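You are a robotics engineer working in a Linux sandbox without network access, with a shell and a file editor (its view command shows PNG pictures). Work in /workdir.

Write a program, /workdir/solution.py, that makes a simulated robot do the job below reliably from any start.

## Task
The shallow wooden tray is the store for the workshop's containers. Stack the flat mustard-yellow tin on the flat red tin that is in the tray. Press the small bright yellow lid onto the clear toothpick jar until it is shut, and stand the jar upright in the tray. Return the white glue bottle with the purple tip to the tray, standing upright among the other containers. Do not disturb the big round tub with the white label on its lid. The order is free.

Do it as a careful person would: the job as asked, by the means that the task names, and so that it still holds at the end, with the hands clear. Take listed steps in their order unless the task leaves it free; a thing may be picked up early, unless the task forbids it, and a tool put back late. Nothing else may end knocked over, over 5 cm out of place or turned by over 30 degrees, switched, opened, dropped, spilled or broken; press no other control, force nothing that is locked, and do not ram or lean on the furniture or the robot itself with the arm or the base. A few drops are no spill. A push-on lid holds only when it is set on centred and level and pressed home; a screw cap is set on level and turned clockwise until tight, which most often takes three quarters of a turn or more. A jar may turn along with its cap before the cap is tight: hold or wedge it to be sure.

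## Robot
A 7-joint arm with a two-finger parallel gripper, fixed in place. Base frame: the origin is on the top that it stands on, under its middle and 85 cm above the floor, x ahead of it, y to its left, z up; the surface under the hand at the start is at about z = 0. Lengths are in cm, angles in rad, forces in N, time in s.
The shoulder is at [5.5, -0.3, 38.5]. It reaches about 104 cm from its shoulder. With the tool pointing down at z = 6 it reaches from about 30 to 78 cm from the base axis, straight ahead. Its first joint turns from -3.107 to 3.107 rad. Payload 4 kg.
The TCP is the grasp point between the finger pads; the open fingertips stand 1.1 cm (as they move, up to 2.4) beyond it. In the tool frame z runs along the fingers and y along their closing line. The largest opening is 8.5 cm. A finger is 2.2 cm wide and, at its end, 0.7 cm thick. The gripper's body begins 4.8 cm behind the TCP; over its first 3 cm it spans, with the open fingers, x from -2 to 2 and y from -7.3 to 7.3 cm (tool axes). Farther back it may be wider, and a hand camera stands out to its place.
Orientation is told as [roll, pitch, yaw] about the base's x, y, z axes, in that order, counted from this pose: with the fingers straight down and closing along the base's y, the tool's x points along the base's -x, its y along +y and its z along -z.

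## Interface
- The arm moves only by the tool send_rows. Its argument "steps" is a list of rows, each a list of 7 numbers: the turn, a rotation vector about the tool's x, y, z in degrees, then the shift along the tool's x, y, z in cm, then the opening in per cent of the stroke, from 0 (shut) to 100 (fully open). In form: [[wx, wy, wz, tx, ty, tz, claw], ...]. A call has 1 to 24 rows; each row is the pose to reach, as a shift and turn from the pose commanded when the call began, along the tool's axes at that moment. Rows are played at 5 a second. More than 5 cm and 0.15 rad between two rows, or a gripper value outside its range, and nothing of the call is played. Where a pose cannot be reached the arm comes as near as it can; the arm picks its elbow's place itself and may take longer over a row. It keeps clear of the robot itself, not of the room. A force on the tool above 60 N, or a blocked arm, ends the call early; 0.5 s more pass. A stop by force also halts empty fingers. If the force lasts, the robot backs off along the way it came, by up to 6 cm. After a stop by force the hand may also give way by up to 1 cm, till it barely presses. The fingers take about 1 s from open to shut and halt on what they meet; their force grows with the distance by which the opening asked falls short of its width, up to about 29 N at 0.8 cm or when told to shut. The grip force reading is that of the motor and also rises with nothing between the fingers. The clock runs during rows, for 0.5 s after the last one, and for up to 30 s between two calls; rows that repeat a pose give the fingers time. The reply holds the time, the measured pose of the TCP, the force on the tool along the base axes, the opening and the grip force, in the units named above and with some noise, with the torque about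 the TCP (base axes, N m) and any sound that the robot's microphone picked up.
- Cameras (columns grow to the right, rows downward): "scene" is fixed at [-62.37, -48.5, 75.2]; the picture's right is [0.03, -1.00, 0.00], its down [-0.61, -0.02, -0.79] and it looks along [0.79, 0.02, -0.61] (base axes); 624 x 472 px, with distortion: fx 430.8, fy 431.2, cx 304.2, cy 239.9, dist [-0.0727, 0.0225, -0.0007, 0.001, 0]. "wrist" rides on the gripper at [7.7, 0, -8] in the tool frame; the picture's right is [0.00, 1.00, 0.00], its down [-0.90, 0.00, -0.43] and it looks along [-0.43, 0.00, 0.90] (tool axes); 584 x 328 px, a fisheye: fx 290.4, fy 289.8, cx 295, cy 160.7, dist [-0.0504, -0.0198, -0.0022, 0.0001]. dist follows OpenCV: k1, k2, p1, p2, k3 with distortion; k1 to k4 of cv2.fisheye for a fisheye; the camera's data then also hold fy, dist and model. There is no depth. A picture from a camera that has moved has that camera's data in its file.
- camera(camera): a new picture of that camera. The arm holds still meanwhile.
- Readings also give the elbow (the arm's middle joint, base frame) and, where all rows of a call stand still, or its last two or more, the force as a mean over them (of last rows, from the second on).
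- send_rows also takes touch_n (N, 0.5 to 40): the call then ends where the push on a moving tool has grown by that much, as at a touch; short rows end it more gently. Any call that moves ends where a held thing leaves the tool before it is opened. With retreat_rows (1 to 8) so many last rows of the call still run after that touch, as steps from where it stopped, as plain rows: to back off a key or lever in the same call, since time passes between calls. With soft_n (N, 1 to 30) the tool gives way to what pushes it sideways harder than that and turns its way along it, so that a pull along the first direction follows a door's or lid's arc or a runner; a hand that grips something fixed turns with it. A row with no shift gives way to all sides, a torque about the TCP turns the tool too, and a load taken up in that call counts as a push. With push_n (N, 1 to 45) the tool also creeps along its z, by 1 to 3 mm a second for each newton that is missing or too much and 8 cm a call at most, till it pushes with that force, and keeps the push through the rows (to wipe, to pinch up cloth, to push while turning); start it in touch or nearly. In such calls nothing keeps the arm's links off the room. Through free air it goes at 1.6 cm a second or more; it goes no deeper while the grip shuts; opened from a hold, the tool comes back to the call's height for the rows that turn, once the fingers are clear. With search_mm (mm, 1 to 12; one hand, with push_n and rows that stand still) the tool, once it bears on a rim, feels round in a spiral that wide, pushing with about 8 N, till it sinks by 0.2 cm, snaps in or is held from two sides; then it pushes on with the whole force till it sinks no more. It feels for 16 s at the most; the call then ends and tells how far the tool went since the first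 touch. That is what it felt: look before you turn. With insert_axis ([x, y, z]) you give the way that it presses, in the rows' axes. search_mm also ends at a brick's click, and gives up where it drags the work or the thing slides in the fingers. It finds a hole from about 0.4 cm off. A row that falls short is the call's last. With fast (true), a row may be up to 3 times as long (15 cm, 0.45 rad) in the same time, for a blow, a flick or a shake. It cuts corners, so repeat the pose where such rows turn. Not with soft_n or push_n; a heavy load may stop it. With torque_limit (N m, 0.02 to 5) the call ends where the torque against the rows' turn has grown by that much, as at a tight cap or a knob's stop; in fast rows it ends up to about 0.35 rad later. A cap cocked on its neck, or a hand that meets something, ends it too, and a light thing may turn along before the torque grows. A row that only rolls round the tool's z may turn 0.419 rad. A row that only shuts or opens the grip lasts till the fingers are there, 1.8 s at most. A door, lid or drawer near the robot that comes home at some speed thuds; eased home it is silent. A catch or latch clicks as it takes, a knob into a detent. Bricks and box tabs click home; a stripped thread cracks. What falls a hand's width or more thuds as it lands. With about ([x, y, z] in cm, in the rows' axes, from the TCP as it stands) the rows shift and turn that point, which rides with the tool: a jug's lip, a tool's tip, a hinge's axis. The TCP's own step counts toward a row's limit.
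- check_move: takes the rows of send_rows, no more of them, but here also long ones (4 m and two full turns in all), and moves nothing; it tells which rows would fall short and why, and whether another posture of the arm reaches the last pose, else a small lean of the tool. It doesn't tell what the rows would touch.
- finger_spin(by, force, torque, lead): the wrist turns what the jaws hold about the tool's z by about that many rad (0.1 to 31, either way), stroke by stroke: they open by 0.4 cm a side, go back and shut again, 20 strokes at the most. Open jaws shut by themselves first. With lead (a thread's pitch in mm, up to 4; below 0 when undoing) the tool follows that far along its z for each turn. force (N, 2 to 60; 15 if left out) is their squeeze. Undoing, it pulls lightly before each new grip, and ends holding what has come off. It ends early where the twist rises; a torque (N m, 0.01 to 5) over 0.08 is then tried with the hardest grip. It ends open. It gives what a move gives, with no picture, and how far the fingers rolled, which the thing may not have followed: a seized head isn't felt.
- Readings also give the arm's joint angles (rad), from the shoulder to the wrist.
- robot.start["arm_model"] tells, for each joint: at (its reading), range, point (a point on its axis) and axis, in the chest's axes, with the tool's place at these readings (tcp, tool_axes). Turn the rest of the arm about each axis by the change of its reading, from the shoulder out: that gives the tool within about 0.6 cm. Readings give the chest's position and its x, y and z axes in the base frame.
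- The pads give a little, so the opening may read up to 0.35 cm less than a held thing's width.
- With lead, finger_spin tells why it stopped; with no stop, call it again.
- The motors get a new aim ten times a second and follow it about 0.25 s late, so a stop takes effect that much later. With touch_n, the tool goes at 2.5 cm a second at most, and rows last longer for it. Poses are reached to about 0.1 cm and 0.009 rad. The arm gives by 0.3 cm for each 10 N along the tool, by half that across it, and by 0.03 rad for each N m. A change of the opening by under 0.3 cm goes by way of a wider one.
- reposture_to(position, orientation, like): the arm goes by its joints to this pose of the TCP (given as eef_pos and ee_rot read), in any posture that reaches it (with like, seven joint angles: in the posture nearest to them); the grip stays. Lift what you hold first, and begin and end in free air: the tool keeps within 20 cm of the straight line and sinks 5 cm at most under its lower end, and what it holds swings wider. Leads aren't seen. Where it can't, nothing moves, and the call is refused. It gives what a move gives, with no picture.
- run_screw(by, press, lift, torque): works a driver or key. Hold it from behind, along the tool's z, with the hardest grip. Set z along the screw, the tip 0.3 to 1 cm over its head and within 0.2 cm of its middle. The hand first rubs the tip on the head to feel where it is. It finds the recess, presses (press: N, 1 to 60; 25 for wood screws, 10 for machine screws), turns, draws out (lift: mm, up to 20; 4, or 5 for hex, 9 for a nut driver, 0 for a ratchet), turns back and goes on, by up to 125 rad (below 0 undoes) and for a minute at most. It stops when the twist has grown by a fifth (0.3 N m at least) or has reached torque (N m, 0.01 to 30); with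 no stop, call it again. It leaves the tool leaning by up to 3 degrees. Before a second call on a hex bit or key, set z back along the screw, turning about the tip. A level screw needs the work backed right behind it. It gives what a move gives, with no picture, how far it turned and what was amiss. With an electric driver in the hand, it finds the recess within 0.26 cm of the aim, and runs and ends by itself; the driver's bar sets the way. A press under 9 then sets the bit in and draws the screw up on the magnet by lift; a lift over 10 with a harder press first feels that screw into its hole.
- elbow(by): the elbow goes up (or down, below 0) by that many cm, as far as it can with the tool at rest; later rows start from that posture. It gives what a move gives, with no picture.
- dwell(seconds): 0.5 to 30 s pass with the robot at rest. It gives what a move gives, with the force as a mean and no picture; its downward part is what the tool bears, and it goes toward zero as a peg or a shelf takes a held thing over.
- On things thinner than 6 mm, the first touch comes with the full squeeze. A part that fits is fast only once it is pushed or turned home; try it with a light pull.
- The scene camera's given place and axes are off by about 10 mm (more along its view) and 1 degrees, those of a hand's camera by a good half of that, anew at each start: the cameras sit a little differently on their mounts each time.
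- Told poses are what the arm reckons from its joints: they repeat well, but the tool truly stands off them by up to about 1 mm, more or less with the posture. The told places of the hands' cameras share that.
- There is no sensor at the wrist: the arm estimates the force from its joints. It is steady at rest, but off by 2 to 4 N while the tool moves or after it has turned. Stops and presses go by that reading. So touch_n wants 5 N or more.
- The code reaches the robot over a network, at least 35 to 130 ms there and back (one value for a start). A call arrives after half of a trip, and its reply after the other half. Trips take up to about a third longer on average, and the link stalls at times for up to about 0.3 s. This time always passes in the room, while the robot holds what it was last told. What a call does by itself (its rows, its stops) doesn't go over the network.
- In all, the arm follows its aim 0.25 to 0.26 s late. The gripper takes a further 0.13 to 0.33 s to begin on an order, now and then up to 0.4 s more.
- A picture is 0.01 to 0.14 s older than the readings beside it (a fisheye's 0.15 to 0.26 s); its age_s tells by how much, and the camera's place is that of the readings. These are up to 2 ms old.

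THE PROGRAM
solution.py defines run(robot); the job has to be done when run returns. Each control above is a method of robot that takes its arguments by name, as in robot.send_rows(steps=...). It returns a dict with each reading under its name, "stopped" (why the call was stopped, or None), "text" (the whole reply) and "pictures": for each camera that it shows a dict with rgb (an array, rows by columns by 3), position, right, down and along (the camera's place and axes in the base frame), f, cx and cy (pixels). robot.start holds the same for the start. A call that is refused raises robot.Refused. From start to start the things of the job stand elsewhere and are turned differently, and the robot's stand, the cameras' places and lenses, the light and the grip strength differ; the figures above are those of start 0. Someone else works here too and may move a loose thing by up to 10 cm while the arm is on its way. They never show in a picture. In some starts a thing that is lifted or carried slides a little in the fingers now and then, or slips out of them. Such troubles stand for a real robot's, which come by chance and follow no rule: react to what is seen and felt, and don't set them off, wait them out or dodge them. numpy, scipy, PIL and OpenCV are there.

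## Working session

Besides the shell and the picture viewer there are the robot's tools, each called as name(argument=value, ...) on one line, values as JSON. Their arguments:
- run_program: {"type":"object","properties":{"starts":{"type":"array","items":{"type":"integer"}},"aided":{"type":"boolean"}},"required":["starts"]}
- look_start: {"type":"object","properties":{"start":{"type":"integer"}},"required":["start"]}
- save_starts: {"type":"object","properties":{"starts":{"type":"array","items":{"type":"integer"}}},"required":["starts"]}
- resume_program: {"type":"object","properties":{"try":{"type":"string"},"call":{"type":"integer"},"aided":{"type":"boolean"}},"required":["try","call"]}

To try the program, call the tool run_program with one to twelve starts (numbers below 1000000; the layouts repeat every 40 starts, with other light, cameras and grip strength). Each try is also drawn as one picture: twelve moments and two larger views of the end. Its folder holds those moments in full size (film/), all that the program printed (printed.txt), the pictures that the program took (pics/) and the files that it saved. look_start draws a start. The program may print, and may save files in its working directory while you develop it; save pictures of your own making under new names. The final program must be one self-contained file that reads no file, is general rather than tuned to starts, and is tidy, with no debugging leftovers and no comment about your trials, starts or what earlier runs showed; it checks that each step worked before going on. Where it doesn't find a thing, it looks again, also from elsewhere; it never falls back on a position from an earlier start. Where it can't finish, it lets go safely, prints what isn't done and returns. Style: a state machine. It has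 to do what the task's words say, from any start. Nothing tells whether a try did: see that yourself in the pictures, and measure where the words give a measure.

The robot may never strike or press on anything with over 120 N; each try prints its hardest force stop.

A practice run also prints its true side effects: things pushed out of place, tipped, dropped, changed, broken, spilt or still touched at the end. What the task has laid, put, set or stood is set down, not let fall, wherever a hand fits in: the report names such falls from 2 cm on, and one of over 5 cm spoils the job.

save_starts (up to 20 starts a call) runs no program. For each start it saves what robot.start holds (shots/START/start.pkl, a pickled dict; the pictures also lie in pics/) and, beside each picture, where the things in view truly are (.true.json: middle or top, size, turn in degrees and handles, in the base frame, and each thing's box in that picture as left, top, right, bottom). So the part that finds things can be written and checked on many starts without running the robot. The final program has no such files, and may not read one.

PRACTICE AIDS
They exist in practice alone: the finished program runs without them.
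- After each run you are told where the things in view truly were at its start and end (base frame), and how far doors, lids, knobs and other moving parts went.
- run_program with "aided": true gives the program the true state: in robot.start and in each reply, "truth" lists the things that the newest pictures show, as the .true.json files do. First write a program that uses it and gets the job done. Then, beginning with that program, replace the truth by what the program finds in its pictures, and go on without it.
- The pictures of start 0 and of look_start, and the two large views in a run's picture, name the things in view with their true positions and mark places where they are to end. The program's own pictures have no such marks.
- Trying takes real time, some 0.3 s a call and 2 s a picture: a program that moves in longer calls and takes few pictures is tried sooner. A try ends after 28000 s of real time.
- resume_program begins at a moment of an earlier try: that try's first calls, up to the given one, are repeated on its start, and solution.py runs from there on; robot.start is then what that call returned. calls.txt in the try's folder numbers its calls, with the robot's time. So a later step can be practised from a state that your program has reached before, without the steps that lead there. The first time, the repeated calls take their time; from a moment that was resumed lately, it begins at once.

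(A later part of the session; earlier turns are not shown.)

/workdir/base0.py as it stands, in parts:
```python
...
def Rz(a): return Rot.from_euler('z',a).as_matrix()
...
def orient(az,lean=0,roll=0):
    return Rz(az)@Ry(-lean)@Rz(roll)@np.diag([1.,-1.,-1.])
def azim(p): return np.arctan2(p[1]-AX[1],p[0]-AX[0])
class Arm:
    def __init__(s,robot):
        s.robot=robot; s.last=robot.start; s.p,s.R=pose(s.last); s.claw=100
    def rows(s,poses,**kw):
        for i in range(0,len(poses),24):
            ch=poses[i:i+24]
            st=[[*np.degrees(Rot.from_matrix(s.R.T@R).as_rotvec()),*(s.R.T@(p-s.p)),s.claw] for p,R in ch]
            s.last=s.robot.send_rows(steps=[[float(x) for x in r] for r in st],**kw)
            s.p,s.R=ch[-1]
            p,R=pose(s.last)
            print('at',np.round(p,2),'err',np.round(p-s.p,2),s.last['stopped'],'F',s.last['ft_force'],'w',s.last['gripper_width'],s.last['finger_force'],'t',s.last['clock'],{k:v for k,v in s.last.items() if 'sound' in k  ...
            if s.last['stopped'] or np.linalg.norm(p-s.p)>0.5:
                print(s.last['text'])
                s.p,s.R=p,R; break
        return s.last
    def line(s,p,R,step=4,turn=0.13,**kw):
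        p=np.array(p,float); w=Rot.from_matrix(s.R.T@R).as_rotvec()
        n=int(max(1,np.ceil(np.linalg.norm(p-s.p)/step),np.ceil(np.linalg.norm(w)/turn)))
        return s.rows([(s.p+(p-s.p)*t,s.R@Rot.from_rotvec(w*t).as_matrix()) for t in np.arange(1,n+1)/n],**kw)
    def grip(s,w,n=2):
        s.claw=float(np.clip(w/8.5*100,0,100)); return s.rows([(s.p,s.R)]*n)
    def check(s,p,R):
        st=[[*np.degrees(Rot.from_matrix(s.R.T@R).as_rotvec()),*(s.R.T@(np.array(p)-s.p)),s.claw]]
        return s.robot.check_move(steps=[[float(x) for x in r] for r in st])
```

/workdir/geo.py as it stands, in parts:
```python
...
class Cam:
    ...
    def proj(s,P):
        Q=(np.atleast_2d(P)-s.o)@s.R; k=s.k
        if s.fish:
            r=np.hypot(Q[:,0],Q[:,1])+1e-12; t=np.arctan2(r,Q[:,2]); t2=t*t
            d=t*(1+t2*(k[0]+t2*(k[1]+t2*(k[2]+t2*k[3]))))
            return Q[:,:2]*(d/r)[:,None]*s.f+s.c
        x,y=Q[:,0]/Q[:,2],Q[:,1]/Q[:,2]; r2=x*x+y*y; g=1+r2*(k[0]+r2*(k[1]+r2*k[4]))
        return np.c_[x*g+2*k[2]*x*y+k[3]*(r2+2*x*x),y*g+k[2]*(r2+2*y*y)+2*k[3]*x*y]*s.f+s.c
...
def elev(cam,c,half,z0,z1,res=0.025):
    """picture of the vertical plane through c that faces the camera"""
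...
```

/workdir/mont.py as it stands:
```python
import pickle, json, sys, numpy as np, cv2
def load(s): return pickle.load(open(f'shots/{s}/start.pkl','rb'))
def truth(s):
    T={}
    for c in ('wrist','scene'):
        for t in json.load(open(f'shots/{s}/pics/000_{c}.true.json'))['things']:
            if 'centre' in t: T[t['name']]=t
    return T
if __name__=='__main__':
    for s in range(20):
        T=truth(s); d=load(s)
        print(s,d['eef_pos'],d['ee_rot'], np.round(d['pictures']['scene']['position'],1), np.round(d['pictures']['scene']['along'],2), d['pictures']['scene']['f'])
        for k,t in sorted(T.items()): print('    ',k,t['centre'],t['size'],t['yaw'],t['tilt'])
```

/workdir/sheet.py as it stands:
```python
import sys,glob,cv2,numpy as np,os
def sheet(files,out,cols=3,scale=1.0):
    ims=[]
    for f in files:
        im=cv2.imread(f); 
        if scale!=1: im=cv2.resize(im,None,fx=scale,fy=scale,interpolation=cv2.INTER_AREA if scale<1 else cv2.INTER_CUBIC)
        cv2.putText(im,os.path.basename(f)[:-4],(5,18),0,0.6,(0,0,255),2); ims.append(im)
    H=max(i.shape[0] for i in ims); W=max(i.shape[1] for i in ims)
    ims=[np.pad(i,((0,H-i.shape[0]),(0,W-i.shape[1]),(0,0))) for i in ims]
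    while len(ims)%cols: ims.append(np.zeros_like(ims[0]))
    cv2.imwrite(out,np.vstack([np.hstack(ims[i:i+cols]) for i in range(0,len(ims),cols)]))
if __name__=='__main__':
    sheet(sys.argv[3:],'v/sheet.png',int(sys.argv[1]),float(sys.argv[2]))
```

```bash
cd /workdir && grep -v "^joint\|^chest\|^elbow\|^ee_rot\|^eef\|^clock\|^gripper\|^finger" runs/005_start2/printed.txt | cut -c1-200 | head -60; python3 sheet.py 4 0.8 runs/005_start2/pics/*_wrist.png
```

```text
at [  7.08 -50.    29.98] err [ 0.08  0.   -0.02] None F [0.7, 0.0, 0.1] w 8.52 0.1 t 1.7 {}
at [  7.06 -49.95  30.02] err [0.06 0.05 0.02] None F [1.3, 2.2, 0.7] w 8.52 0.0 t 4.0 {}
at [  6.98 -49.96  29.97] err [-0.02  0.04 -0.03] None F [3.1, 0.6, 2.0] w 8.52 0.0 t 6.7 {}
at [ -0.07 -28.01  12.06] err [-0.07 -0.01  0.06] None F [3.5, 0.8, -0.2] w 8.52 0.0 t 9.7 {}
at [ -0.06 -27.95   2.07] err [-0.06  0.05 -0.02] None F [0.6, -1.9, 0.1] w 8.52 0.0 t 11.3 {}
at [ -0.06 -27.98   2.11] err [-0.06  0.02  0.02] None F [0.7, -2.1, 1.2] w 7.07 22.3 t 13.3 {}
ft_force: [0.7, -2.1, 1.2]
mean force: [0.72, -2.01, 1.02]
ft_torque: [0.56, 0.25, 0.12]
at [ -0.08 -28.02  14.03] err [-0.08 -0.02  0.03] None F [1.9, -0.7, -0.3] w 7.07 22.2 t 15.4 {}
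ft_force: [1.1, -0.8, -0.5]
mean force: [1.35, -0.78, -0.52]
ft_torque: [0.19, 0.27, -0.16]
at [ 14.03 -45.49  13.92] err [ 0.03  0.01 -0.08] None F [0.9, 2.4, 0.1] w 7.07 22.8 t 18.4 {}
at [ 14.   -45.51   6.11] err [ 0.   -0.01  0.02] None F [2.6, 2.3, 0.5] w 7.07 22.7 t 19.9 {}
at [ 13.97 -45.55   5.06] err [-0.03 -0.05  0.97] stopped in row 7: the force on the tool changed by as much as was asked; the commanded pose now lies on the row's line, as far along as the tool got F
ft_force: [-1.2, -1.8, 0.5]
ft_torque: [0.39, -0.03, -0.02]
stopped in row 7: the force on the tool changed by as much as was asked; the commanded pose now lies on the row's line, as far along as the tool got
at [ 13.98 -45.55   5.05] err [ 0.01  0.   -0.01] None F [-0.7, -2.7, 0.4] w 8.48 0.0 t 23.6 {}
at [ 14.05 -45.39  15.91] err [ 0.05  0.11 -0.09] None F [-0.3, -1.4, -0.1] w 8.48 0.0 t 26.1 {}
   truth {'name': 'wax tin', 'centre': [14.1, -45.6, 4.2], 'size': [6.8, 6.8, 2.4], 'yaw': -98.0, 'tilt': 0, 'foot_top_z': [3.0, 5.4]}
   truth {'name': 'stain tin', 'centre': [14.0, -45.5, 1.6], 'size': [6.8, 6.8, 2.4], 'yaw': -90.0, 'tilt': 0, 'foot_top_z': [0.4, 2.8]}
   truth {'name': 'wax tin lid', 'centre': [14.1, -45.6, 5.1], 'size': [7.2, 7.2, 0.9], 'yaw': -98.0, 'tilt': 0, 'foot_top_z': [4.7, 5.6]}
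at [ 17.06 -72.9   16.06] err [0.06 0.1  0.06] None F [-1.9, 0.3, 1.2] w 8.48 0.0 t 29.1 {}
at [ 17.06 -72.91  16.06] err [0.06 0.09 0.06] None F [-1.7, 0.2, 1.2] w 6.48 0.0 t 31.1 {}
at [ 17.07 -72.73   2.56] err [0.09 0.13 0.01] None F [-1.3, -0.5, 1.4] w 6.48 0.1 t 33.2 {}
at [ 17.05 -72.71   2.56] err [0.07 0.15 0.01] None F [-0.4, -1.0, 1.8] w 4.4 22.8 t 35.2 {}
at [ 17.01 -72.73  16.02] err [0.03 0.13 0.02] None F [0.3, -1.1, 0.7] w 4.4 23.1 t 37.3 {}
   truth {'name': 'toothpick jar lid', 'centre': [17.1, -73.0, 14.8], 'size': [4.4, 4.3, 2.7], 'yaw': -90.0, 'tilt': 0, 'foot_top_z': [13.5, 16.2]}
at [ 15.88 -28.01  15.96] err [ 0.02  0.03 -0.04] None F [-1.6, -1.1, 0.5] w 4.4 23.4 t 41.6 {}
at [ 15.9  -27.95  10.59] err [0.04 0.09 0.04] None F [0.4, -2.6, 3.0] w 4.4 22.7 t 42.9 {}
   truth {'name': 'toothpick jar', 'centre': [16.0, -28.0, 3.5], 'size': [4.0, 4.0, 7.0], 'yaw': -90.0, 'tilt': 0, 'foot_top_z': [0.0, 7.0]}
   truth {'name': 'toothpick jar lid', 'centre': [16.2, -27.9, 9.4], 'size': [4.4, 4.3, 2.7], 'yaw': 7.0, 'tilt': 0, 'foot_top_z': [8.0, 10.7]}
at [ 15.94 -28.     9.18] err [0.08 0.04 2.63] stopped in row 9: the force on the tool changed by as much as was asked; the commanded pose now lies on the row's line, as far along as the tool got F [-
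ft_force: [-1.4, 3.1, 0.1]
ft_torque: [-0.37, -0.04, -0.06]
stopped in row 9: the force on the tool changed by as much as was asked; the commanded pose now lies on the row's line, as far along as the tool got
   truth {'name': 'toothpick jar', 'centre': [16.0, -28.0, 3.5], 'size': [4.0, 4.0, 7.0], 'yaw': -89.0, 'tilt': 1, 'foot_top_z': [0.0, 7.0]}
   truth {'name': 'toothpick jar lid', 'centre': [16.4, -27.9, 7.9], 'size': [4.4, 4.3, 2.7], 'yaw': 7.0, 'tilt': 13, 'foot_top_z': [6.0, 9.9]}
   truth {'name': 'toothpick jar', 'centre': [16.0, -28.0, 3.5], 'size': [4.0, 4.0, 7.0], 'yaw': -89.0, 'tilt': 1, 'foot_top_z': [0.0, 7.0]}
   truth {'name': 'toothpick jar lid', 'centre': [16.4, -27.9, 7.9], 'size': [4.4, 4.3, 2.7], 'yaw': 7.0, 'tilt': 13, 'foot_top_z': [6.0, 9.9]}
at [ 15.85 -27.97   9.04] err [-0.09  0.03  0.01] None F [0.8, 1.1, 0.6] w 4.4 22.5 t 46.6 {}

at [ 15.86 -28.     9.01] err [-0.08  0.    0.13] None F [1.4, 1.3, 3.3] w 4.4 22.9 t 47.4 {}

at [ 15.92 -28.02   8.99] err [-0.02 -0.02  0.26] None F [-0.6, 1.7, 6.7] w 4.4 22.7 t 48.2 {}

at [ 15.83 -28.06   8.87] err [-0.11 -0.06  0.29] None F [-1.1, 0.7, 9.5] w 4.4 22.3 t 49.0 {'heard': 'snap'}

at [ 15.86 -28.09   8.83] err [-0.08 -0.09  0.4 ] None F [-2.0, -0.1, 12.5] w 4.4 23.0 t 49.8 {}

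at [ 15.82 -28.13   8.75] err [-0.12 -0.13  0.47] None F [-2.6, 0.0, 12.9] w 4.4 22.8 t 50.6 {}
ft_force: [-2.6, 0.0, 12.9]
ft_torque: [0.23, 0.19, -0.1]

at [ 15.84 -28.08   8.55] err [ 0.02  0.05 -0.05] None F [-5.0, -0.2, 14.0] w 4.35 23.0 t 51.4 {}

at [ 15.79 -28.08   8.45] err [-0.03  0.05  0.  ] None F [-4.9, 0.2, 13.1] w 4.35 22.8 t 52.2 {}
```

View /workdir/v/sheet.png

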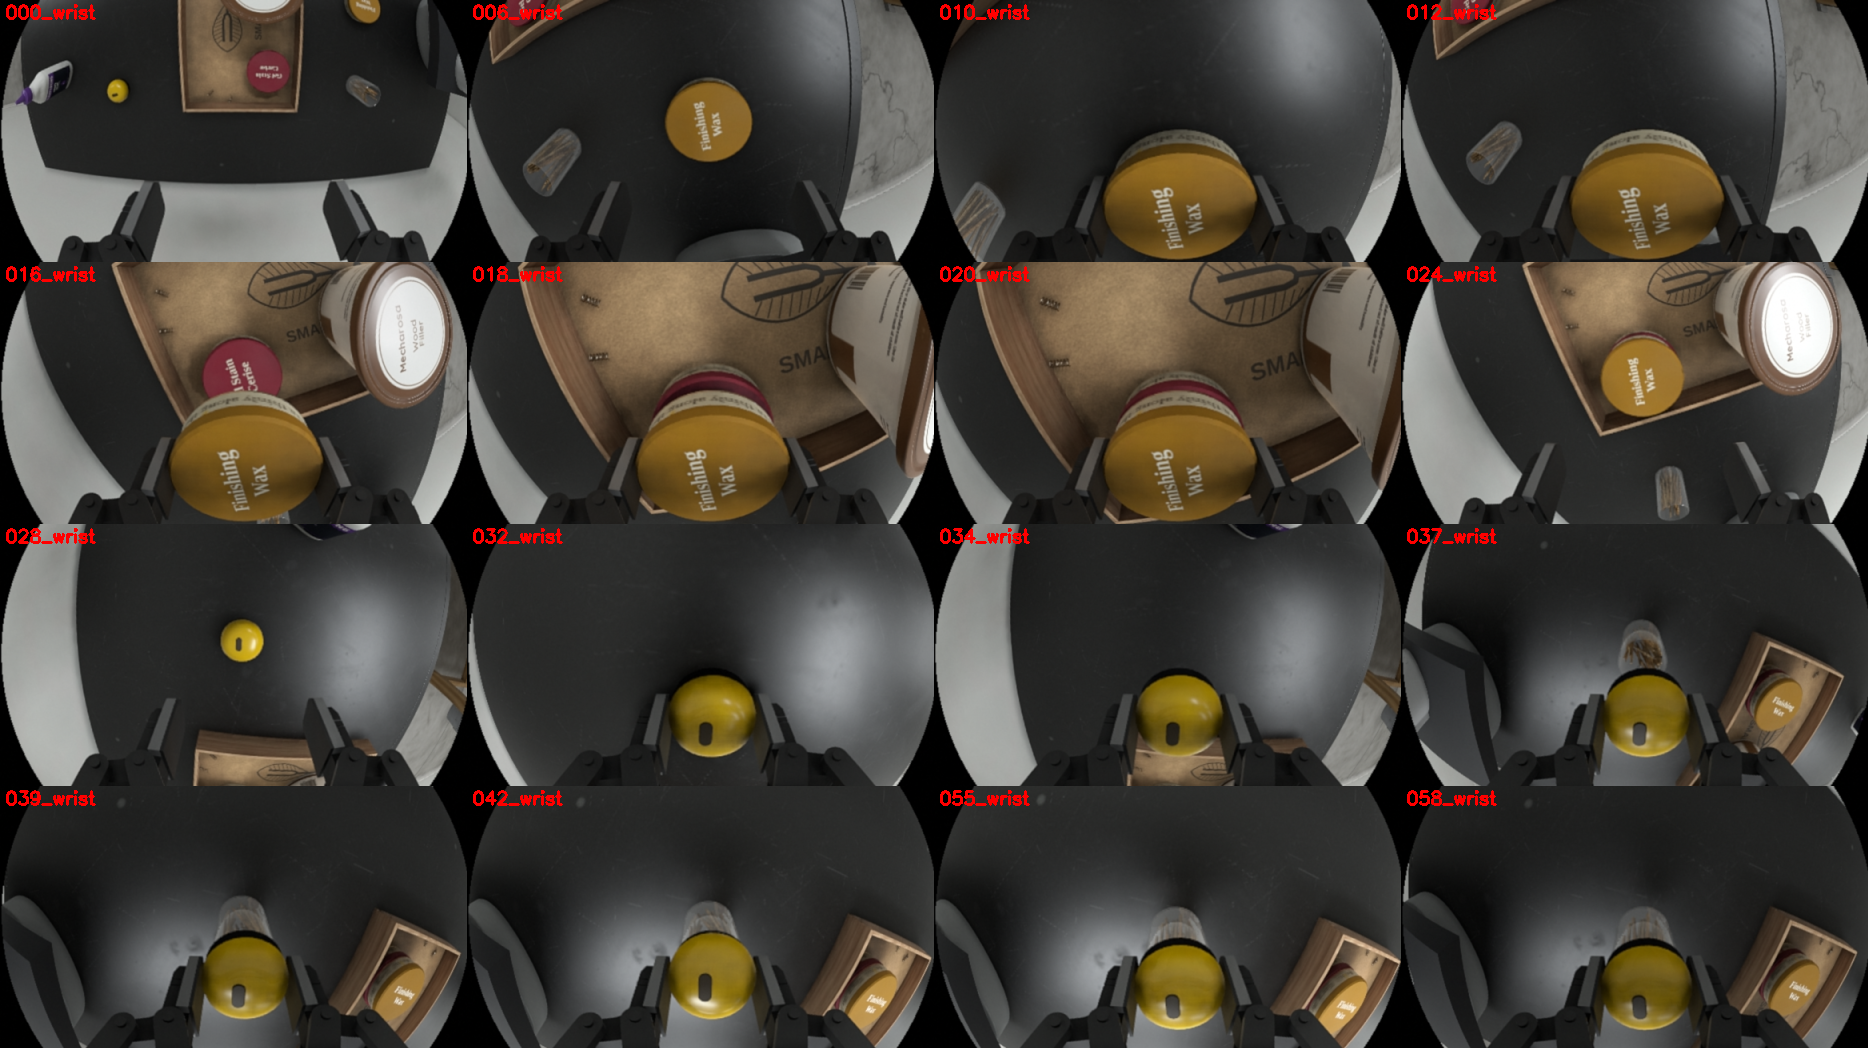

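```bash
cd /workdir && cat >> geo.py <<'EOF'
def plan(cam,c,hx,hy,z,res=0.05,grid=True):
    u,v=np.meshgrid(np.arange(-hx,hx,res),np.arange(hy,-hy,-res))
    P=np.stack([c[0]+u,c[1]+v,z+0*u],-1).reshape(-1,3)
    uv=cam.proj(P).astype(np.float32).reshape(*u.shape,2)
    im=cv2.remap(cam.rgb[:,:,::-1],uv[...,0],uv[...,1],cv2.INTER_CUBIC)
    if grid:
        for a in range(-int(hx),int(hx)+1):
            x=int((a+hx)/res); cv2.line(im,(x,0),(x,16 if a%5==0 else 7),(0,255,0),1)
        for a in range(-int(hy),int(hy)+1):
            y=int((hy-a)/res); cv2.line(im,(0,y),(16 if a%5==0 else 7,y),(0,255,0),1)
    return im
EOF
python3 - <<'EOF'
from geo import *
import pickle
S=pickle.load(open('runs/003_start0/shots.pkl','rb'))
C=[Cam(list(r['pictures'].values())[0]) for r in S]
a=plan(C[2],[12,-50],16,12,0.4); b=plan(C[2],[12,-50],16,12,4.0)
S=pickle.load(open('runs/005_start2/shots.pkl','rb'))
C=[Cam(list(r['pictures'].values())[0]) for r in S]
for i,r in enumerate(S): 
    print(i,list(r['pictures']),[ (t['name'],t['centre'],t['size']) for t in r['truth'] if 'spring' in t['name']])
def crop(i,x,y,w,h,s): return cv2.resize(C[i].rgb[y:y+h,x:x+w,::-1],None,fx=s,fy=s,interpolation=cv2.INTER_CUBIC)
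sc=[i for i,r in enumerate(S) if 'scene' in r['pictures']]
uv=C[sc[0]].proj([16,-28,8])[0].astype(int)
row=np.hstack([crop(i,uv[0]-32,uv[1]-40,64,80,5) for i in sc])
row=cv2.convertScaleAbs(row,alpha=1.6)
cv2.imwrite('v/a.png',np.vstack([np.hstack([a,b]),row]))
EOF
```

```text
0 ['wrist'] []
1 ['wrist'] []
2 ['wrist'] []
3 ['wrist'] [('pickup spring', [19.3, -51.7, 0.6], [1.4, 0.5, 0.5]), ('pickup spring', [18.2, -55.2, 0.6], [1.4, 0.5, 0.5])]
4 ['wrist'] [('pickup spring', [19.3, -51.7, 0.6], [1.4, 0.5, 0.5]), ('pickup spring', [18.2, -55.2, 0.6], [1.4, 0.5, 0.5])]
5 ['wrist'] [('pickup spring', [19.3, -51.7, 0.6], [1.4, 0.5, 0.5]), ('pickup spring', [18.2, -55.2, 0.6], [1.4, 0.5, 0.5])]
6 ['wrist'] [('pickup spring', [19.3, -51.7, 0.6], [1.4, 0.5, 0.5]), ('pickup spring', [18.2, -55.2, 0.6], [1.4, 0.5, 0.5])]
7 ['wrist'] []
8 ['wrist'] []
9 ['wrist'] []
10 ['wrist'] []
11 ['wrist'] [('pickup spring', [19.3, -51.7, 0.6], [1.4, 0.5, 0.5]), ('pickup spring', [18.2, -55.2, 0.6], [1.4, 0.5, 0.5])]
12 ['scene'] [('pickup spring', [19.3, -51.7, 0.6], [1.4, 0.5, 0.5]), ('pickup spring', [18.2, -55.2, 0.6], [1.4, 0.5, 0.5])]
13 ['wrist'] [('pickup spring', [19.3, -51.7, 0.6], [1.4, 0.5, 0.5]), ('pickup spring', [18.2, -55.2, 0.6], [1.4, 0.5, 0.5])]
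14 ['scene'] [('pickup spring', [19.3, -51.7, 0.6], [1.4, 0.5, 0.5]), ('pickup spring', [18.2, -55.2, 0.6], [1.4, 0.5, 0.5])]
15 ['wrist'] [('pickup spring', [19.3, -51.7, 0.6], [1.4, 0.5, 0.5]), ('pickup spring', [18.2, -55.2, 0.6], [1.4, 0.5, 0.5])]
16 ['scene'] [('pickup spring', [19.3, -51.7, 0.6], [1.4, 0.5, 0.5]), ('pickup spring', [18.2, -55.2, 0.6], [1.4, 0.5, 0.5])]
17 ['wrist'] [('pickup spring', [19.3, -51.7, 0.6], [1.4, 0.5, 0.5]), ('pickup spring', [18.2, -55.2, 0.6], [1.4, 0.5, 0.5])]
18 ['scene'] [('pickup spring', [19.3, -51.7, 0.6], [1.4, 0.5, 0.5]), ('pickup spring', [18.2, -55.2, 0.6], [1.4, 0.5, 0.5])]
```

View /workdir/v/a.png

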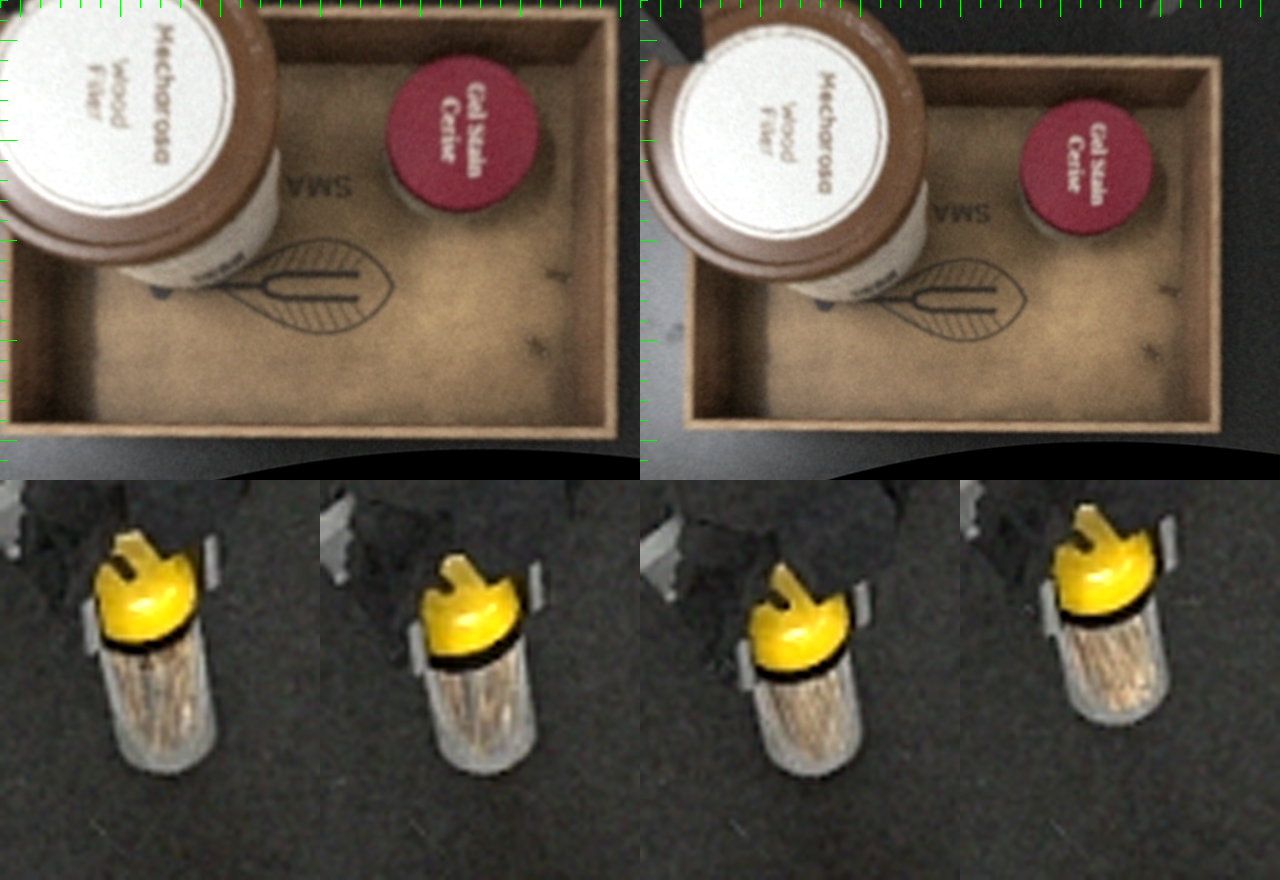

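```bash
cd /workdir && python3 - <<'EOF'
from geo import *
from mont import *
ims=[]
for s in (33,15,30,17):
    d=load(s); c=Cam(d['pictures']['scene']); p=np.array(d['eef_pos'])
    im=elev(c,p[:2],13,p[2]-4,p[2]+24,res=0.06)
    im=cv2.convertScaleAbs(im,alpha=1.5)
    n=p[:2]-c.o[:2]; print(s,np.round(n/np.linalg.norm(n),2),np.round(np.degrees(np.arctan2(c.o[2]-p[2]-10,np.linalg.norm(n)))),p)
    ims.append(im)
h=min(i.shape[0] for i in ims)
top=np.hstack([i[:h] for i in ims])
S=pickle.load(open('runs/003_start0/shots.pkl','rb'))
C=[Cam(list(r['pictures'].values())[0]) for r in S]
b=plan(Cam(load(0)['pictures']['scene']),[10,-50],45,70,0,res=0.25); b2=plan(C[0],[10,-50],45,70,0,res=0.25); b3=plan(Cam(load(0)['pictures']['wrist']),[10,-50],45,70,0,res=0.25)
bot=np.hstack([b,b2,b3]); bot=np.pad(bot,((0,0),(0,top.shape[1]-bot.shape[1]),(0,0)))
cv2.imwrite('v/a.png',np.vstack([top,bot]))
for s in (20,33,37,29,13): print(s,load(s)['joint angles'])
EOF
```

```text
33 [-0.5   0.87] 17.0 [46.    1.36 27.85]
15 [-0.5   0.86] 16.0 [-12.64 -43.15  31.15]
30 [ 0.99 -0.14] 13.0 [ 31.96 -19.75  34.54]
17 [0.99 0.16] 23.0 [ 30.19 -22.45  33.93]
20 [-0.759, 0.41, -1.229, 2.04, 0.461, 1.009, 2.442]
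33 [-0.712, 0.648, -1.152, 1.831, 0.663, 1.112, 2.457]
37 [0.703, 0.511, 1.11, 1.859, -0.513, 1.098, -2.539]
29 [0.332, 0.599, 0.763, 1.58, -0.443, 1.143, -2.606]
13 [0.288, 0.415, 0.705, 1.639, -0.286, 1.192, -2.66]
```

View /workdir/v/a.png

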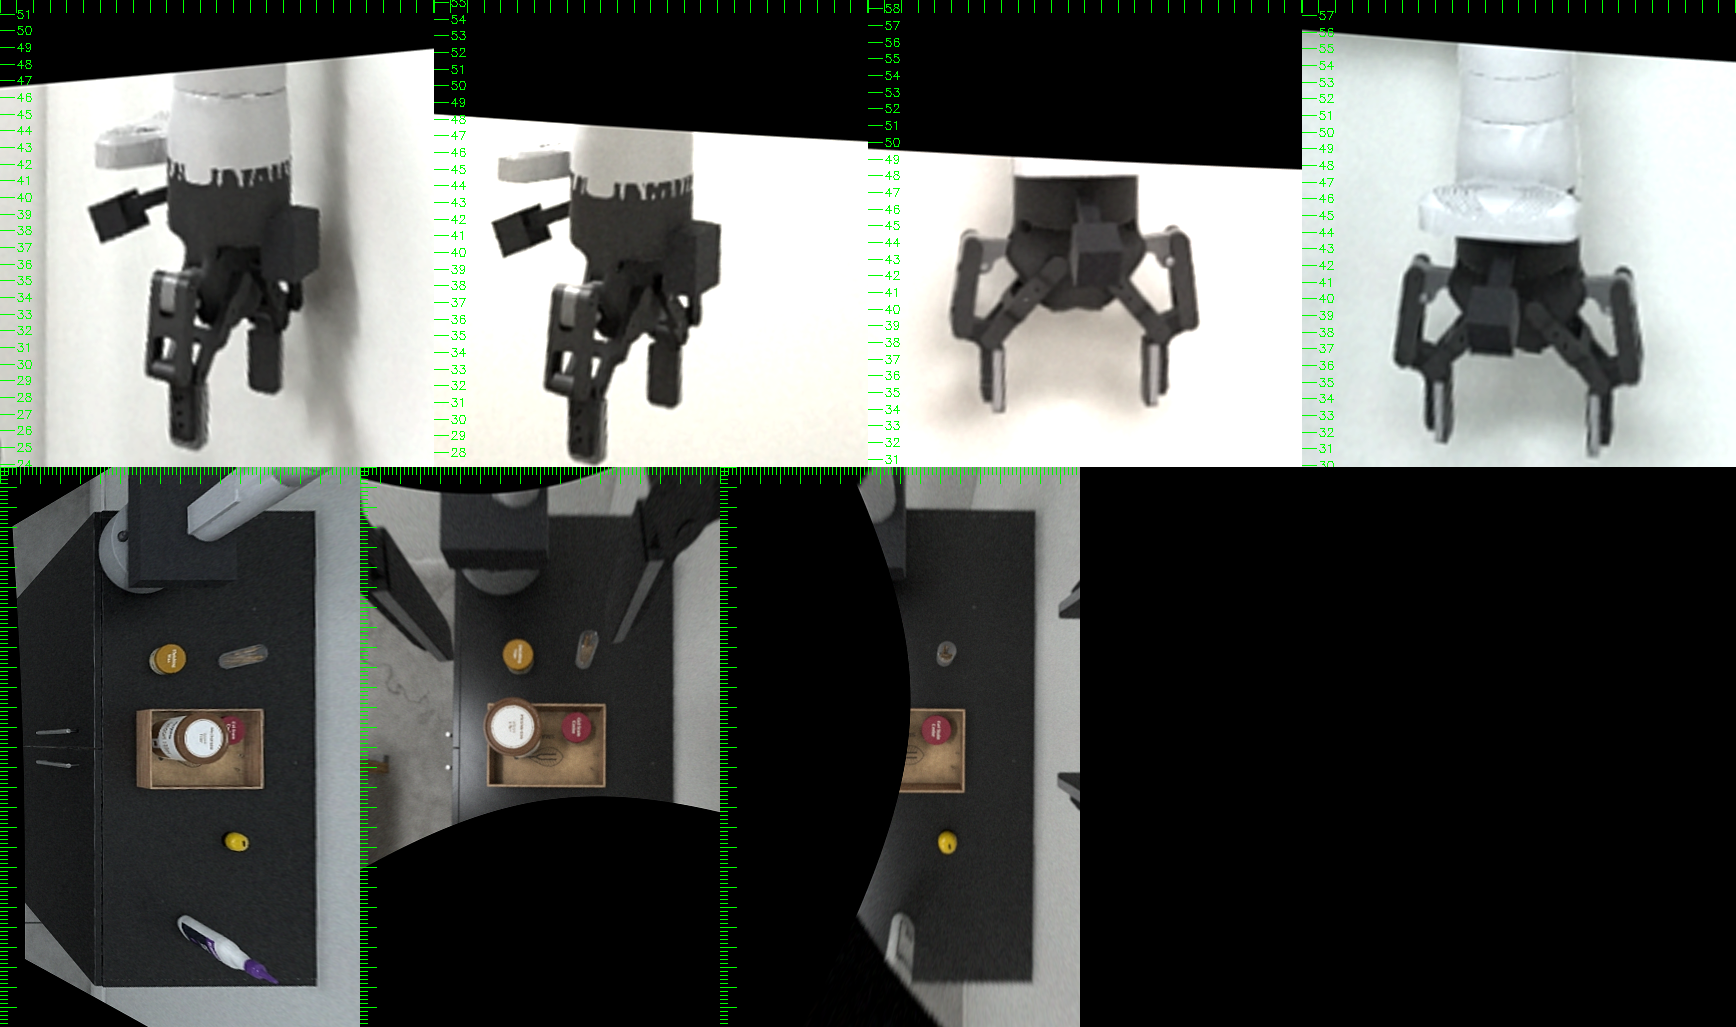

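```bash
cd /workdir && python3 - <<'EOF'
s=open('base0.py').read()
s=s.replace("print(","log(").replace("class Arm:","LOG=open('log.txt','w')\ndef log(*a): print(*a,file=LOG,flush=True)\nclass Arm:")
s=s.replace("""            if s.last['stopped'] or np.linalg.norm(p-s.p)>0.5:
                log(s.last['text'])
                s.p,s.R=p,R; break""","""            if s.last['stopped']:
                if 'touch_n' in kw: s.p=np.array([s.p[0],s.p[1],p[2]])
                else: s.p,s.R=p,R
                break""").replace("s.last['stopped'],'F'","(s.last['stopped'] or '')[:70],'F'")
open('base1.py','w').write(s)
EOF
cat base1.py > solution.py && cat >> solution.py <<'EOF'
def tip(w): return 1.1+np.sqrt(5.715**2-(w/2-0.49)**2)-4.304
def run(robot):
    import os
    a=Arm(robot)
    def snap(c='wrist',names=('toothpick jar lid','toothpick jar')):
        r=robot.camera(camera=c)
        log('   truth',[(t['centre'],t['tilt']) for n in names for t in r['truth'] if t['name']==n])
    def go(p,R,**k): return a.line(np.array(p,float),R,**k)
    rng=np.random.default_rng(int(robot.start['pictures']['scene']['rgb'].sum()))
    ang=rng.choice(4)*np.pi/2; d=rng.choice([0.2,0.3,0.4,0.5])
    tray=np.array([7,-50,30.])
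    go(tray,a.R); go(tray,orient(azim(tray),0,-0.8)); go(tray,orient(azim(tray)))
    lid=np.array([17,-73.]); jar=np.array([16,-28.])
    R=orient(azim(lid),0.06)
    a.claw=75; go([*lid,10],R)
    z=0.2+tip(4.4)
    off=-R[:,2][:2]*(z-0.6)/abs(R[2,2])
    go([*(lid+off),z],R,step=2); a.grip(0,4)
    held=np.array(a.last['eef_pos'])[:2]-lid
    go([*(lid+off),16],R,step=2)
    Q=Rz(azim(jar)+0.3-azim(lid)); R=Q@R; off=(Q@[*off,0])[:2]
    e=(R@[d*np.cos(ang),d*np.sin(ang),0])[:2]
    log('OFFSET tool x,y',round(d*np.cos(ang),2),round(d*np.sin(ang),2),'base',np.round(e,2))
    go([*(jar+off+e),16],R)
    go([*(jar+off+e),z+7.5],R,step=2); snap()
    for i in range(14):
        go(a.p-[0,0,0.25 if i<3 else 0.15],R)
        if i in (3,6) or 'heard' in a.last: snap()
        if a.last['ft_force'][2]>25 or a.last['stopped']: break
    snap()
    go(a.p+[0,0,2],R,step=1); snap()
EOF
```

```text
(no output)
```

run_program(starts=[42,82,122,162,202,242,282,322], aided=true)

```text
start 42: the program ran to its end; ended at 25 s after 24 calls; force stops 0; side effects: pick jar/cap is still touched; picture: runs/006_start42/film.png
truly, at the start (base frame, cm): wax tin middle [0.0, -28.0, 1.2], turned -90.0 degrees; stain tin middle [14.0, -45.5, 1.6], turned -90.0 degrees; toothpick jar middle [16.0, -28.0, 3.5], turned -90.0 degrees; parts tray top [7.0, -50.0, 0.4], turned -90.0 degrees; glue bottle middle [12.3, -87.9, 8.8], turned 147.0 degrees; wood filler tub middle [0.5, -47.5, 4.8], turned -90.0 degrees; lid middle [0.5, -47.5, 9.2], turned -90.0 degrees; stain tin lid middle [14.0, -45.5, 2.5], turned -90.0 degrees; parts tray middle [7.0, -50.0, 2.0], turned -90.0 degrees; wax tin lid middle [0.0, -28.0, 2.2], turned -90.0 degrees; toothpick jar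 lid middle [17.0, -73.0, 1.4], turned -90.0 degrees
truly, at the end (base frame, cm): wax tin middle [0.0, -28.0, 1.2], turned -90.0 degrees; stain tin middle [14.0, -45.5, 1.6], turned -90.0 degrees; toothpick jar middle [16.0, -27.9, 3.5], turned -90.0 degrees; parts tray top [7.0, -50.0, 0.4], turned -90.0 degrees; glue bottle middle [12.3, -87.9, 8.8], turned 147.0 degrees; wood filler tub middle [0.5, -47.5, 4.8], turned -90.0 degrees; toothpick jar lid middle [15.5, -28.3, 9.3], turned -61.0 degrees; toothpick middle [16.7, -29.0, 3.6], turned -58.0 degrees; toothpick middle [16.6, -29.3, 3.6], turned -166.0 degrees; toothpick middle [17.0, -28.8, 3.6], turned -42.0 degrees; wax tin lid middle [0.0, -28.0, 2.2], turned -90.0 degrees; stain tin lid middle [14.0, -45.5, 2.5], turned -90.0 degrees; lid middle [0.5, -47.5, 9.2], turned -90.0 degrees; parts tray middle [7.0, -50.0, 2.0], turned -90.0 degrees; pickup spring middle [19.3, -51.7, 0.6], turned -18.0 degrees; pickup spring middle [18.2, -55.2, 0.6], turned -46.0 degrees

start 82: the program ran to its end; ended at 27 s after 25 calls; force stops 0; side effects: pick jar/cap is still touched; picture: runs/006_start82/film.png
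truly, at the start (base frame, cm): wax tin middle [0.0, -28.0, 1.2], turned -90.0 degrees; toothpick jar middle [16.0, -28.0, 3.5], turned -90.0 degrees; parts tray top [7.0, -50.0, 0.4], turned -90.0 degrees; glue bottle middle [12.3, -87.9, 8.8], turned 147.0 degrees; wood filler tub middle [0.5, -47.5, 4.8], turned -90.0 degrees; stain tin lid middle [14.0, -45.5, 2.5], turned -90.0 degrees; toothpick middle [16.5, -26.9, 3.5], turned -27.0 degrees; toothpick middle [15.8, -27.0, 3.5], turned 98.0 degrees; lid middle [0.5, -47.5, 9.2], turned -90.0 degrees; parts tray middle [7.0, -50.0, 2.0], turned -90.0 degrees; wax tin lid middle [0.0, -28.0, 2.2], turned -90.0 degrees; toothpick jar lid middle [17.0, -73.0, 1.4], turned -90.0 degrees
truly, at the end (base frame, cm): wax tin middle [0.0, -28.0, 1.2], turned -90.0 degrees; stain tin middle [14.0, -45.5, 1.6], turned -90.0 degrees; toothpick jar middle [16.1, -27.9, 3.5], turned -89.0 degrees; parts tray top [7.0, -50.0, 0.4], turned -90.0 degrees; glue bottle middle [12.3, -87.9, 8.8], turned 147.0 degrees; wood filler tub middle [0.5, -47.5, 4.8], turned -90.0 degrees; toothpick jar lid middle [16.5, -27.8, 9.2], turned -60.0 degrees; toothpick middle [17.3, -28.4, 3.5], turned 84.0 degrees; toothpick middle [17.4, -28.0, 3.5], turned 99.0 degrees; toothpick middle [16.8, -29.0, 3.6], turned -57.0 degrees; toothpick middle [17.1, -28.9, 3.6], turned -42.0 degrees; toothpick middle [16.3, -29.3, 3.6], turned 178.0 degrees; toothpick middle [16.7, -29.3, 3.6], turned -166.0 degrees; toothpick middle [15.8, -29.3, 3.5], turned 53.0 degrees; wax tin lid middle [0.0, -28.0, 2.2], turned -90.0 degrees; stain tin lid middle [14.0, -45.5, 2.5], turned -90.0 degrees

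start 122: the program ran to its end; ended at 28 s after 26 calls; force stops 0; side effects: none; picture: runs/006_start122/film.png
truly, at the start (base frame, cm): wax tin middle [0.0, -28.0, 1.2], turned -90.0 degrees; toothpick jar middle [16.0, -28.0, 3.5], turned -90.0 degrees; parts tray top [7.0, -50.0, 0.4], turned -90.0 degrees; glue bottle middle [12.3, -87.9, 8.8], turned 147.0 degrees; wood filler tub middle [0.5, -47.5, 4.8], turned -90.0 degrees; lid middle [0.5, -47.5, 9.2], turned -90.0 degrees; stain tin lid middle [14.0, -45.5, 2.5], turned -90.0 degrees; parts tray middle [7.0, -50.0, 2.0], turned -90.0 degrees; wax tin lid middle [0.0, -28.0, 2.2], turned -90.0 degrees; toothpick jar lid middle [17.0, -73.0, 1.4], turned -90.0 degrees
truly, at the end (base frame, cm): wax tin middle [0.0, -28.0, 1.2], turned -90.0 degrees; stain tin middle [14.0, -45.5, 1.6], turned -90.0 degrees; toothpick jar middle [16.0, -28.0, 3.5], turned -90.0 degrees; parts tray top [7.0, -50.0, 0.4], turned -90.0 degrees; glue bottle middle [12.3, -87.9, 8.8], turned 147.0 degrees; wood filler tub middle [0.5, -47.5, 4.8], turned -90.0 degrees; toothpick middle [15.6, -27.3, 3.6], turned 114.0 degrees; toothpick middle [16.1, -26.9, 3.6], turned -11.0 degrees; toothpick middle [16.0, -28.5, 3.5], turned 51.0 degrees; toothpick middle [15.8, -27.0, 3.5], turned 98.0 degrees; toothpick middle [16.5, -26.9, 3.5], turned -27.0 degrees; toothpick middle [15.2, -28.8, 3.6], turned 36.0 degrees; toothpick middle [15.9, -29.3, 3.6], turned 178.0 degrees; toothpick middle [16.6, -29.1, 3.5], turned -58.0 degrees; toothpick middle [15.5, -29.4, 3.6], turned 52.0 degrees; toothpick middle [16.9, -29.0, 3.5], turned -42.0 degrees

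start 162: the program ran to its end; ended at 33 s after 29 calls; force stops 0; side effects: pick jar/cap is still touched; picture: runs/006_start162/film.png
truly, at the start (base frame, cm): wax tin middle [0.0, -28.0, 1.2], turned -90.0 degrees; stain tin middle [14.0, -45.5, 1.6], turned -90.0 degrees; toothpick jar middle [16.0, -28.0, 3.5], turned -90.0 degrees; parts tray top [7.0, -50.0, 0.4], turned -90.0 degrees; glue bottle middle [12.3, -87.9, 8.8], turned 147.0 degrees; wood filler tub middle [0.5, -47.5, 4.8], turned -90.0 degrees; toothpick middle [16.5, -28.4, 3.5], turned -42.0 degrees; toothpick middle [15.9, -28.7, 3.5], turned -90.0 degrees; toothpick middle [15.7, -28.0, 3.4], turned 130.0 degrees; toothpick middle [15.2, -28.4, 3.5], turned -122.0 degrees; toothpick middle [14.7, -28.3, 3.5], turned 147.0 degrees; stain tin lid middle [14.0, -45.5, 2.5], turned -90.0 degrees; wax tin lid middle [0.0, -28.0, 2.2], turned -90.0 degrees
truly, at the end (base frame, cm): wax tin middle [0.0, -28.0, 1.2], turned -90.0 degrees; stain tin middle [14.0, -45.5, 1.6], turned -90.0 degrees; toothpick jar middle [15.9, -27.8, 3.5], turned -89.0 degrees; parts tray top [7.0, -50.0, 0.4], turned -90.0 degrees; glue bottle middle [12.3, -87.9, 8.8], turned 147.0 degrees; wood filler tub middle [0.5, -47.5, 4.8], turned -90.0 degrees; toothpick jar lid middle [16.5, -28.7, 9.2], turned -56.0 degrees; toothpick middle [16.7, -28.9, 3.6], turned -57.0 degrees; toothpick middle [17.0, -28.7, 3.6], turned -41.0 degrees; toothpick middle [16.1, -29.1, 3.6], turned 179.0 degrees; toothpick middle [16.6, -29.2, 3.6], turned -166.0 degrees; wax tin lid middle [0.0, -28.0, 2.2], turned -90.0 degrees; stain tin lid middle [14.0, -45.5, 2.5], turned -90.0 degrees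; lid middle [0.5, -47.5, 9.2], turned -90.0 degrees; parts tray middle [7.0, -50.0, 2.0], turned -90.0 degrees; pickup spring middle [19.3, -51.7, 0.6], turned -18.0 degrees

start 202: the program ran to its end; ended at 26 s after 23 calls; force stops 0; side effects: pick jar/cap is still touched; picture: runs/006_start202/film.png
truly, at the start (base frame, cm): wax tin middle [0.0, -28.0, 1.2], turned -90.0 degrees; stain tin middle [14.0, -45.5, 1.6], turned -90.0 degrees; toothpick jar middle [16.0, -28.0, 3.5], turned -90.0 degrees; parts tray top [7.0, -50.0, 0.4], turned -90.0 degrees; glue bottle middle [12.3, -87.9, 8.8], turned 147.0 degrees; wood filler tub middle [0.5, -47.5, 4.8], turned -90.0 degrees; stain tin lid middle [14.0, -45.5, 2.5], turned -90.0 degrees; toothpick middle [17.1, -28.9, 3.6], turned -42.0 degrees; toothpick middle [16.8, -29.1, 3.6], turned -58.0 degrees; toothpick middle [16.2, -29.4, 3.6], turned 177.0 degrees; toothpick middle [16.5, -26.9, 3.5], turned -27.0 degrees; toothpick middle [16.1, -26.9, 3.6], turned -11.0 degrees; toothpick middle [15.8, -27.0, 3.5], turned 98.0 degrees; toothpick middle [15.5, -27.2, 3.6], turned 114.0 degrees; toothpick middle [15.6, -26.7, 3.6], turned 5.0 degrees; lid middle [0.5, -47.5, 9.2], turned -90.0 degrees
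truly, at the end (base frame, cm): wax tin middle [0.0, -28.0, 1.2], turned -90.0 degrees; stain tin middle [14.0, -45.5, 1.6], turned -90.0 degrees; toothpick jar middle [16.0, -28.0, 3.5], turned -90.0 degrees; parts tray top [7.0, -50.0, 0.4], turned -90.0 degrees; glue bottle middle [12.3, -87.9, 8.8], turned 147.0 degrees; wood filler tub middle [0.5, -47.5, 4.8], turned -90.0 degrees; toothpick jar lid middle [16.3, -27.9, 9.4], turned -61.0 degrees; wax tin lid middle [0.0, -28.0, 2.2], turned -90.0 degrees; stain tin lid middle [14.0, -45.5, 2.5], turned -90.0 degrees; lid middle [0.5, -47.5, 9.2], turned -90.0 degrees; parts tray middle [7.0, -50.0, 2.0], turned -90.0 degrees; pickup spring middle [19.3, -51.7, 0.6], turned -18.0 degrees; pickup spring middle [18.3, -55.2, 0.6], turned -46.0 degrees

start 242: the program ran to its end; ended at 30 s after 30 calls; force stops 0; side effects: pick jar/cap is still touched; picture: runs/006_start242/film.png
truly, at the start (base frame, cm): wax tin middle [0.0, -28.0, 1.2], turned -90.0 degrees; stain tin middle [14.0, -45.5, 1.6], turned -90.0 degrees; toothpick jar middle [16.0, -28.0, 3.5], turned -90.0 degrees; glue bottle middle [12.3, -87.9, 8.8], turned 147.0 degrees; wood filler tub middle [0.5, -47.5, 4.8], turned -90.0 degrees; lid middle [0.5, -47.5, 9.2], turned -90.0 degrees; parts tray middle [7.0, -50.0, 2.0], turned -90.0 degrees; stain tin lid middle [14.0, -45.5, 2.5], turned -90.0 degrees; wax tin lid middle [0.0, -28.0, 2.2], turned -90.0 degrees; toothpick jar lid middle [17.0, -73.0, 1.4], turned -90.0 degrees
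truly, at the end (base frame, cm): wax tin middle [0.0, -28.0, 1.2], turned -90.0 degrees; stain tin middle [14.0, -45.5, 1.6], turned -90.0 degrees; toothpick jar middle [15.8, -28.0, 5.1], turned -87.0 degrees; parts tray top [7.0, -50.0, 0.4], turned -90.0 degrees; glue bottle middle [12.3, -87.9, 8.8], turned 147.0 degrees; wood filler tub middle [0.5, -47.5, 4.8], turned -90.0 degrees; toothpick jar lid middle [15.9, -28.1, 9.1], turned -56.0 degrees; toothpick middle [16.6, -29.4, 5.1], turned -163.0 degrees; wax tin lid middle [0.0, -28.0, 2.2], turned -90.0 degrees; stain tin lid middle [14.0, -45.5, 2.5], turned -90.0 degrees; lid middle [0.5, -47.5, 9.2], turned -90.0 degrees; parts tray middle [7.0, -50.0, 2.0], turned -90.0 degrees; pickup spring middle [19.3, -51.7, 0.6], turned -18.0 degrees; pickup spring middle [18.2, -55.2, 0.6], turned -46.0 degrees

start 282: the program ran to its end; ended at 32 s after 30 calls; force stops 0; side effects: pick jar/cap is still touched; picture: runs/006_start282/film.png
truly, at the start (base frame, cm): wax tin middle [0.0, -28.0, 1.2], turned -90.0 degrees; stain tin middle [14.0, -45.5, 1.6], turned -90.0 degrees; toothpick jar middle [16.0, -28.0, 3.5], turned -90.0 degrees; parts tray top [7.0, -50.0, 0.4], turned -90.0 degrees; glue bottle middle [12.3, -87.9, 8.8], turned 147.0 degrees; wood filler tub middle [0.5, -47.5, 4.8], turned -90.0 degrees; lid middle [0.5, -47.5, 9.2], turned -90.0 degrees; wax tin lid middle [0.0, -28.0, 2.2], turned -90.0 degrees; parts tray middle [7.0, -50.0, 2.0], turned -90.0 degrees; stain tin lid middle [14.0, -45.5, 2.5], turned -90.0 degrees
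truly, at the end (base frame, cm): wax tin middle [0.0, -28.0, 1.2], turned -90.0 degrees; stain tin middle [14.0, -45.5, 1.6], turned -90.0 degrees; toothpick jar middle [15.8, -27.8, 4.4], turned -89.0 degrees; parts tray top [7.0, -50.0, 0.4], turned -90.0 degrees; glue bottle middle [12.3, -87.9, 8.8], turned 147.0 degrees; wood filler tub middle [0.5, -47.5, 4.8], turned -90.0 degrees; toothpick jar lid middle [15.8, -27.8, 8.5], turned -60.0 degrees; toothpick middle [16.1, -28.4, 4.4], turned -44.0 degrees; toothpick middle [16.1, -27.9, 4.3], turned 69.0 degrees; toothpick middle [15.9, -28.6, 4.4], turned -145.0 degrees; toothpick middle [16.4, -27.7, 4.3], turned 79.0 degrees; toothpick middle [15.6, -28.5, 4.3], turned -165.0 degrees; toothpick middle [16.0, -28.1, 4.3], turned -42.0 degrees; wax tin lid middle [0.0, -28.0, 2.2], turned -90.0 degrees; stain tin lid middle [14.0, -45.5, 2.5], turned -90.0 degrees; lid middle [0.5, -47.5, 9.2], turned -90.0 degrees

start 322: the program ran to its end; ended at 30 s after 30 calls; force stops 0; side effects: pick jar/cap is still touched; picture: runs/006_start322/film.png
truly, at the start (base frame, cm): wax tin middle [0.0, -28.0, 1.2], turned -90.0 degrees; stain tin middle [14.0, -45.5, 1.6], turned -90.0 degrees; toothpick jar middle [16.0, -28.0, 3.5], turned -90.0 degrees; parts tray top [7.0, -50.0, 0.4], turned -90.0 degrees; glue bottle middle [12.3, -87.9, 8.8], turned 147.0 degrees; wood filler tub middle [0.5, -47.5, 4.8], turned -90.0 degrees; lid middle [0.5, -47.5, 9.2], turned -90.0 degrees; stain tin lid middle [14.0, -45.5, 2.5], turned -90.0 degrees; parts tray middle [7.0, -50.0, 2.0], turned -90.0 degrees; wax tin lid middle [0.0, -28.0, 2.2], turned -90.0 degrees; toothpick jar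 lid middle [17.0, -73.0, 1.4], turned -90.0 degrees
truly, at the end (base frame, cm): wax tin middle [0.0, -28.0, 1.2], turned -90.0 degrees; stain tin middle [14.0, -45.5, 1.6], turned -90.0 degrees; toothpick jar middle [16.0, -28.1, 4.8], turned -88.0 degrees; parts tray top [7.0, -50.0, 0.4], turned -90.0 degrees; glue bottle middle [12.3, -87.9, 8.8], turned 147.0 degrees; wood filler tub middle [0.5, -47.5, 4.8], turned -90.0 degrees; toothpick jar lid middle [16.1, -28.2, 8.9], turned -58.0 degrees; toothpick middle [16.9, -29.1, 4.8], turned -54.0 degrees; toothpick middle [17.2, -29.0, 4.8], turned -42.0 degrees; wax tin lid middle [0.0, -28.0, 2.2], turned -90.0 degrees; stain tin lid middle [14.0, -45.5, 2.5], turned -90.0 degrees; lid middle [0.5, -47.5, 9.2], turned -90.0 degrees; parts tray middle [7.0, -50.0, 2.0], turned -90.0 degrees; pickup spring middle [19.3, -51.7, 0.6], turned -18.0 degrees; pickup spring middle [18.2, -55.2, 0.6], turned -46.0 degrees
```

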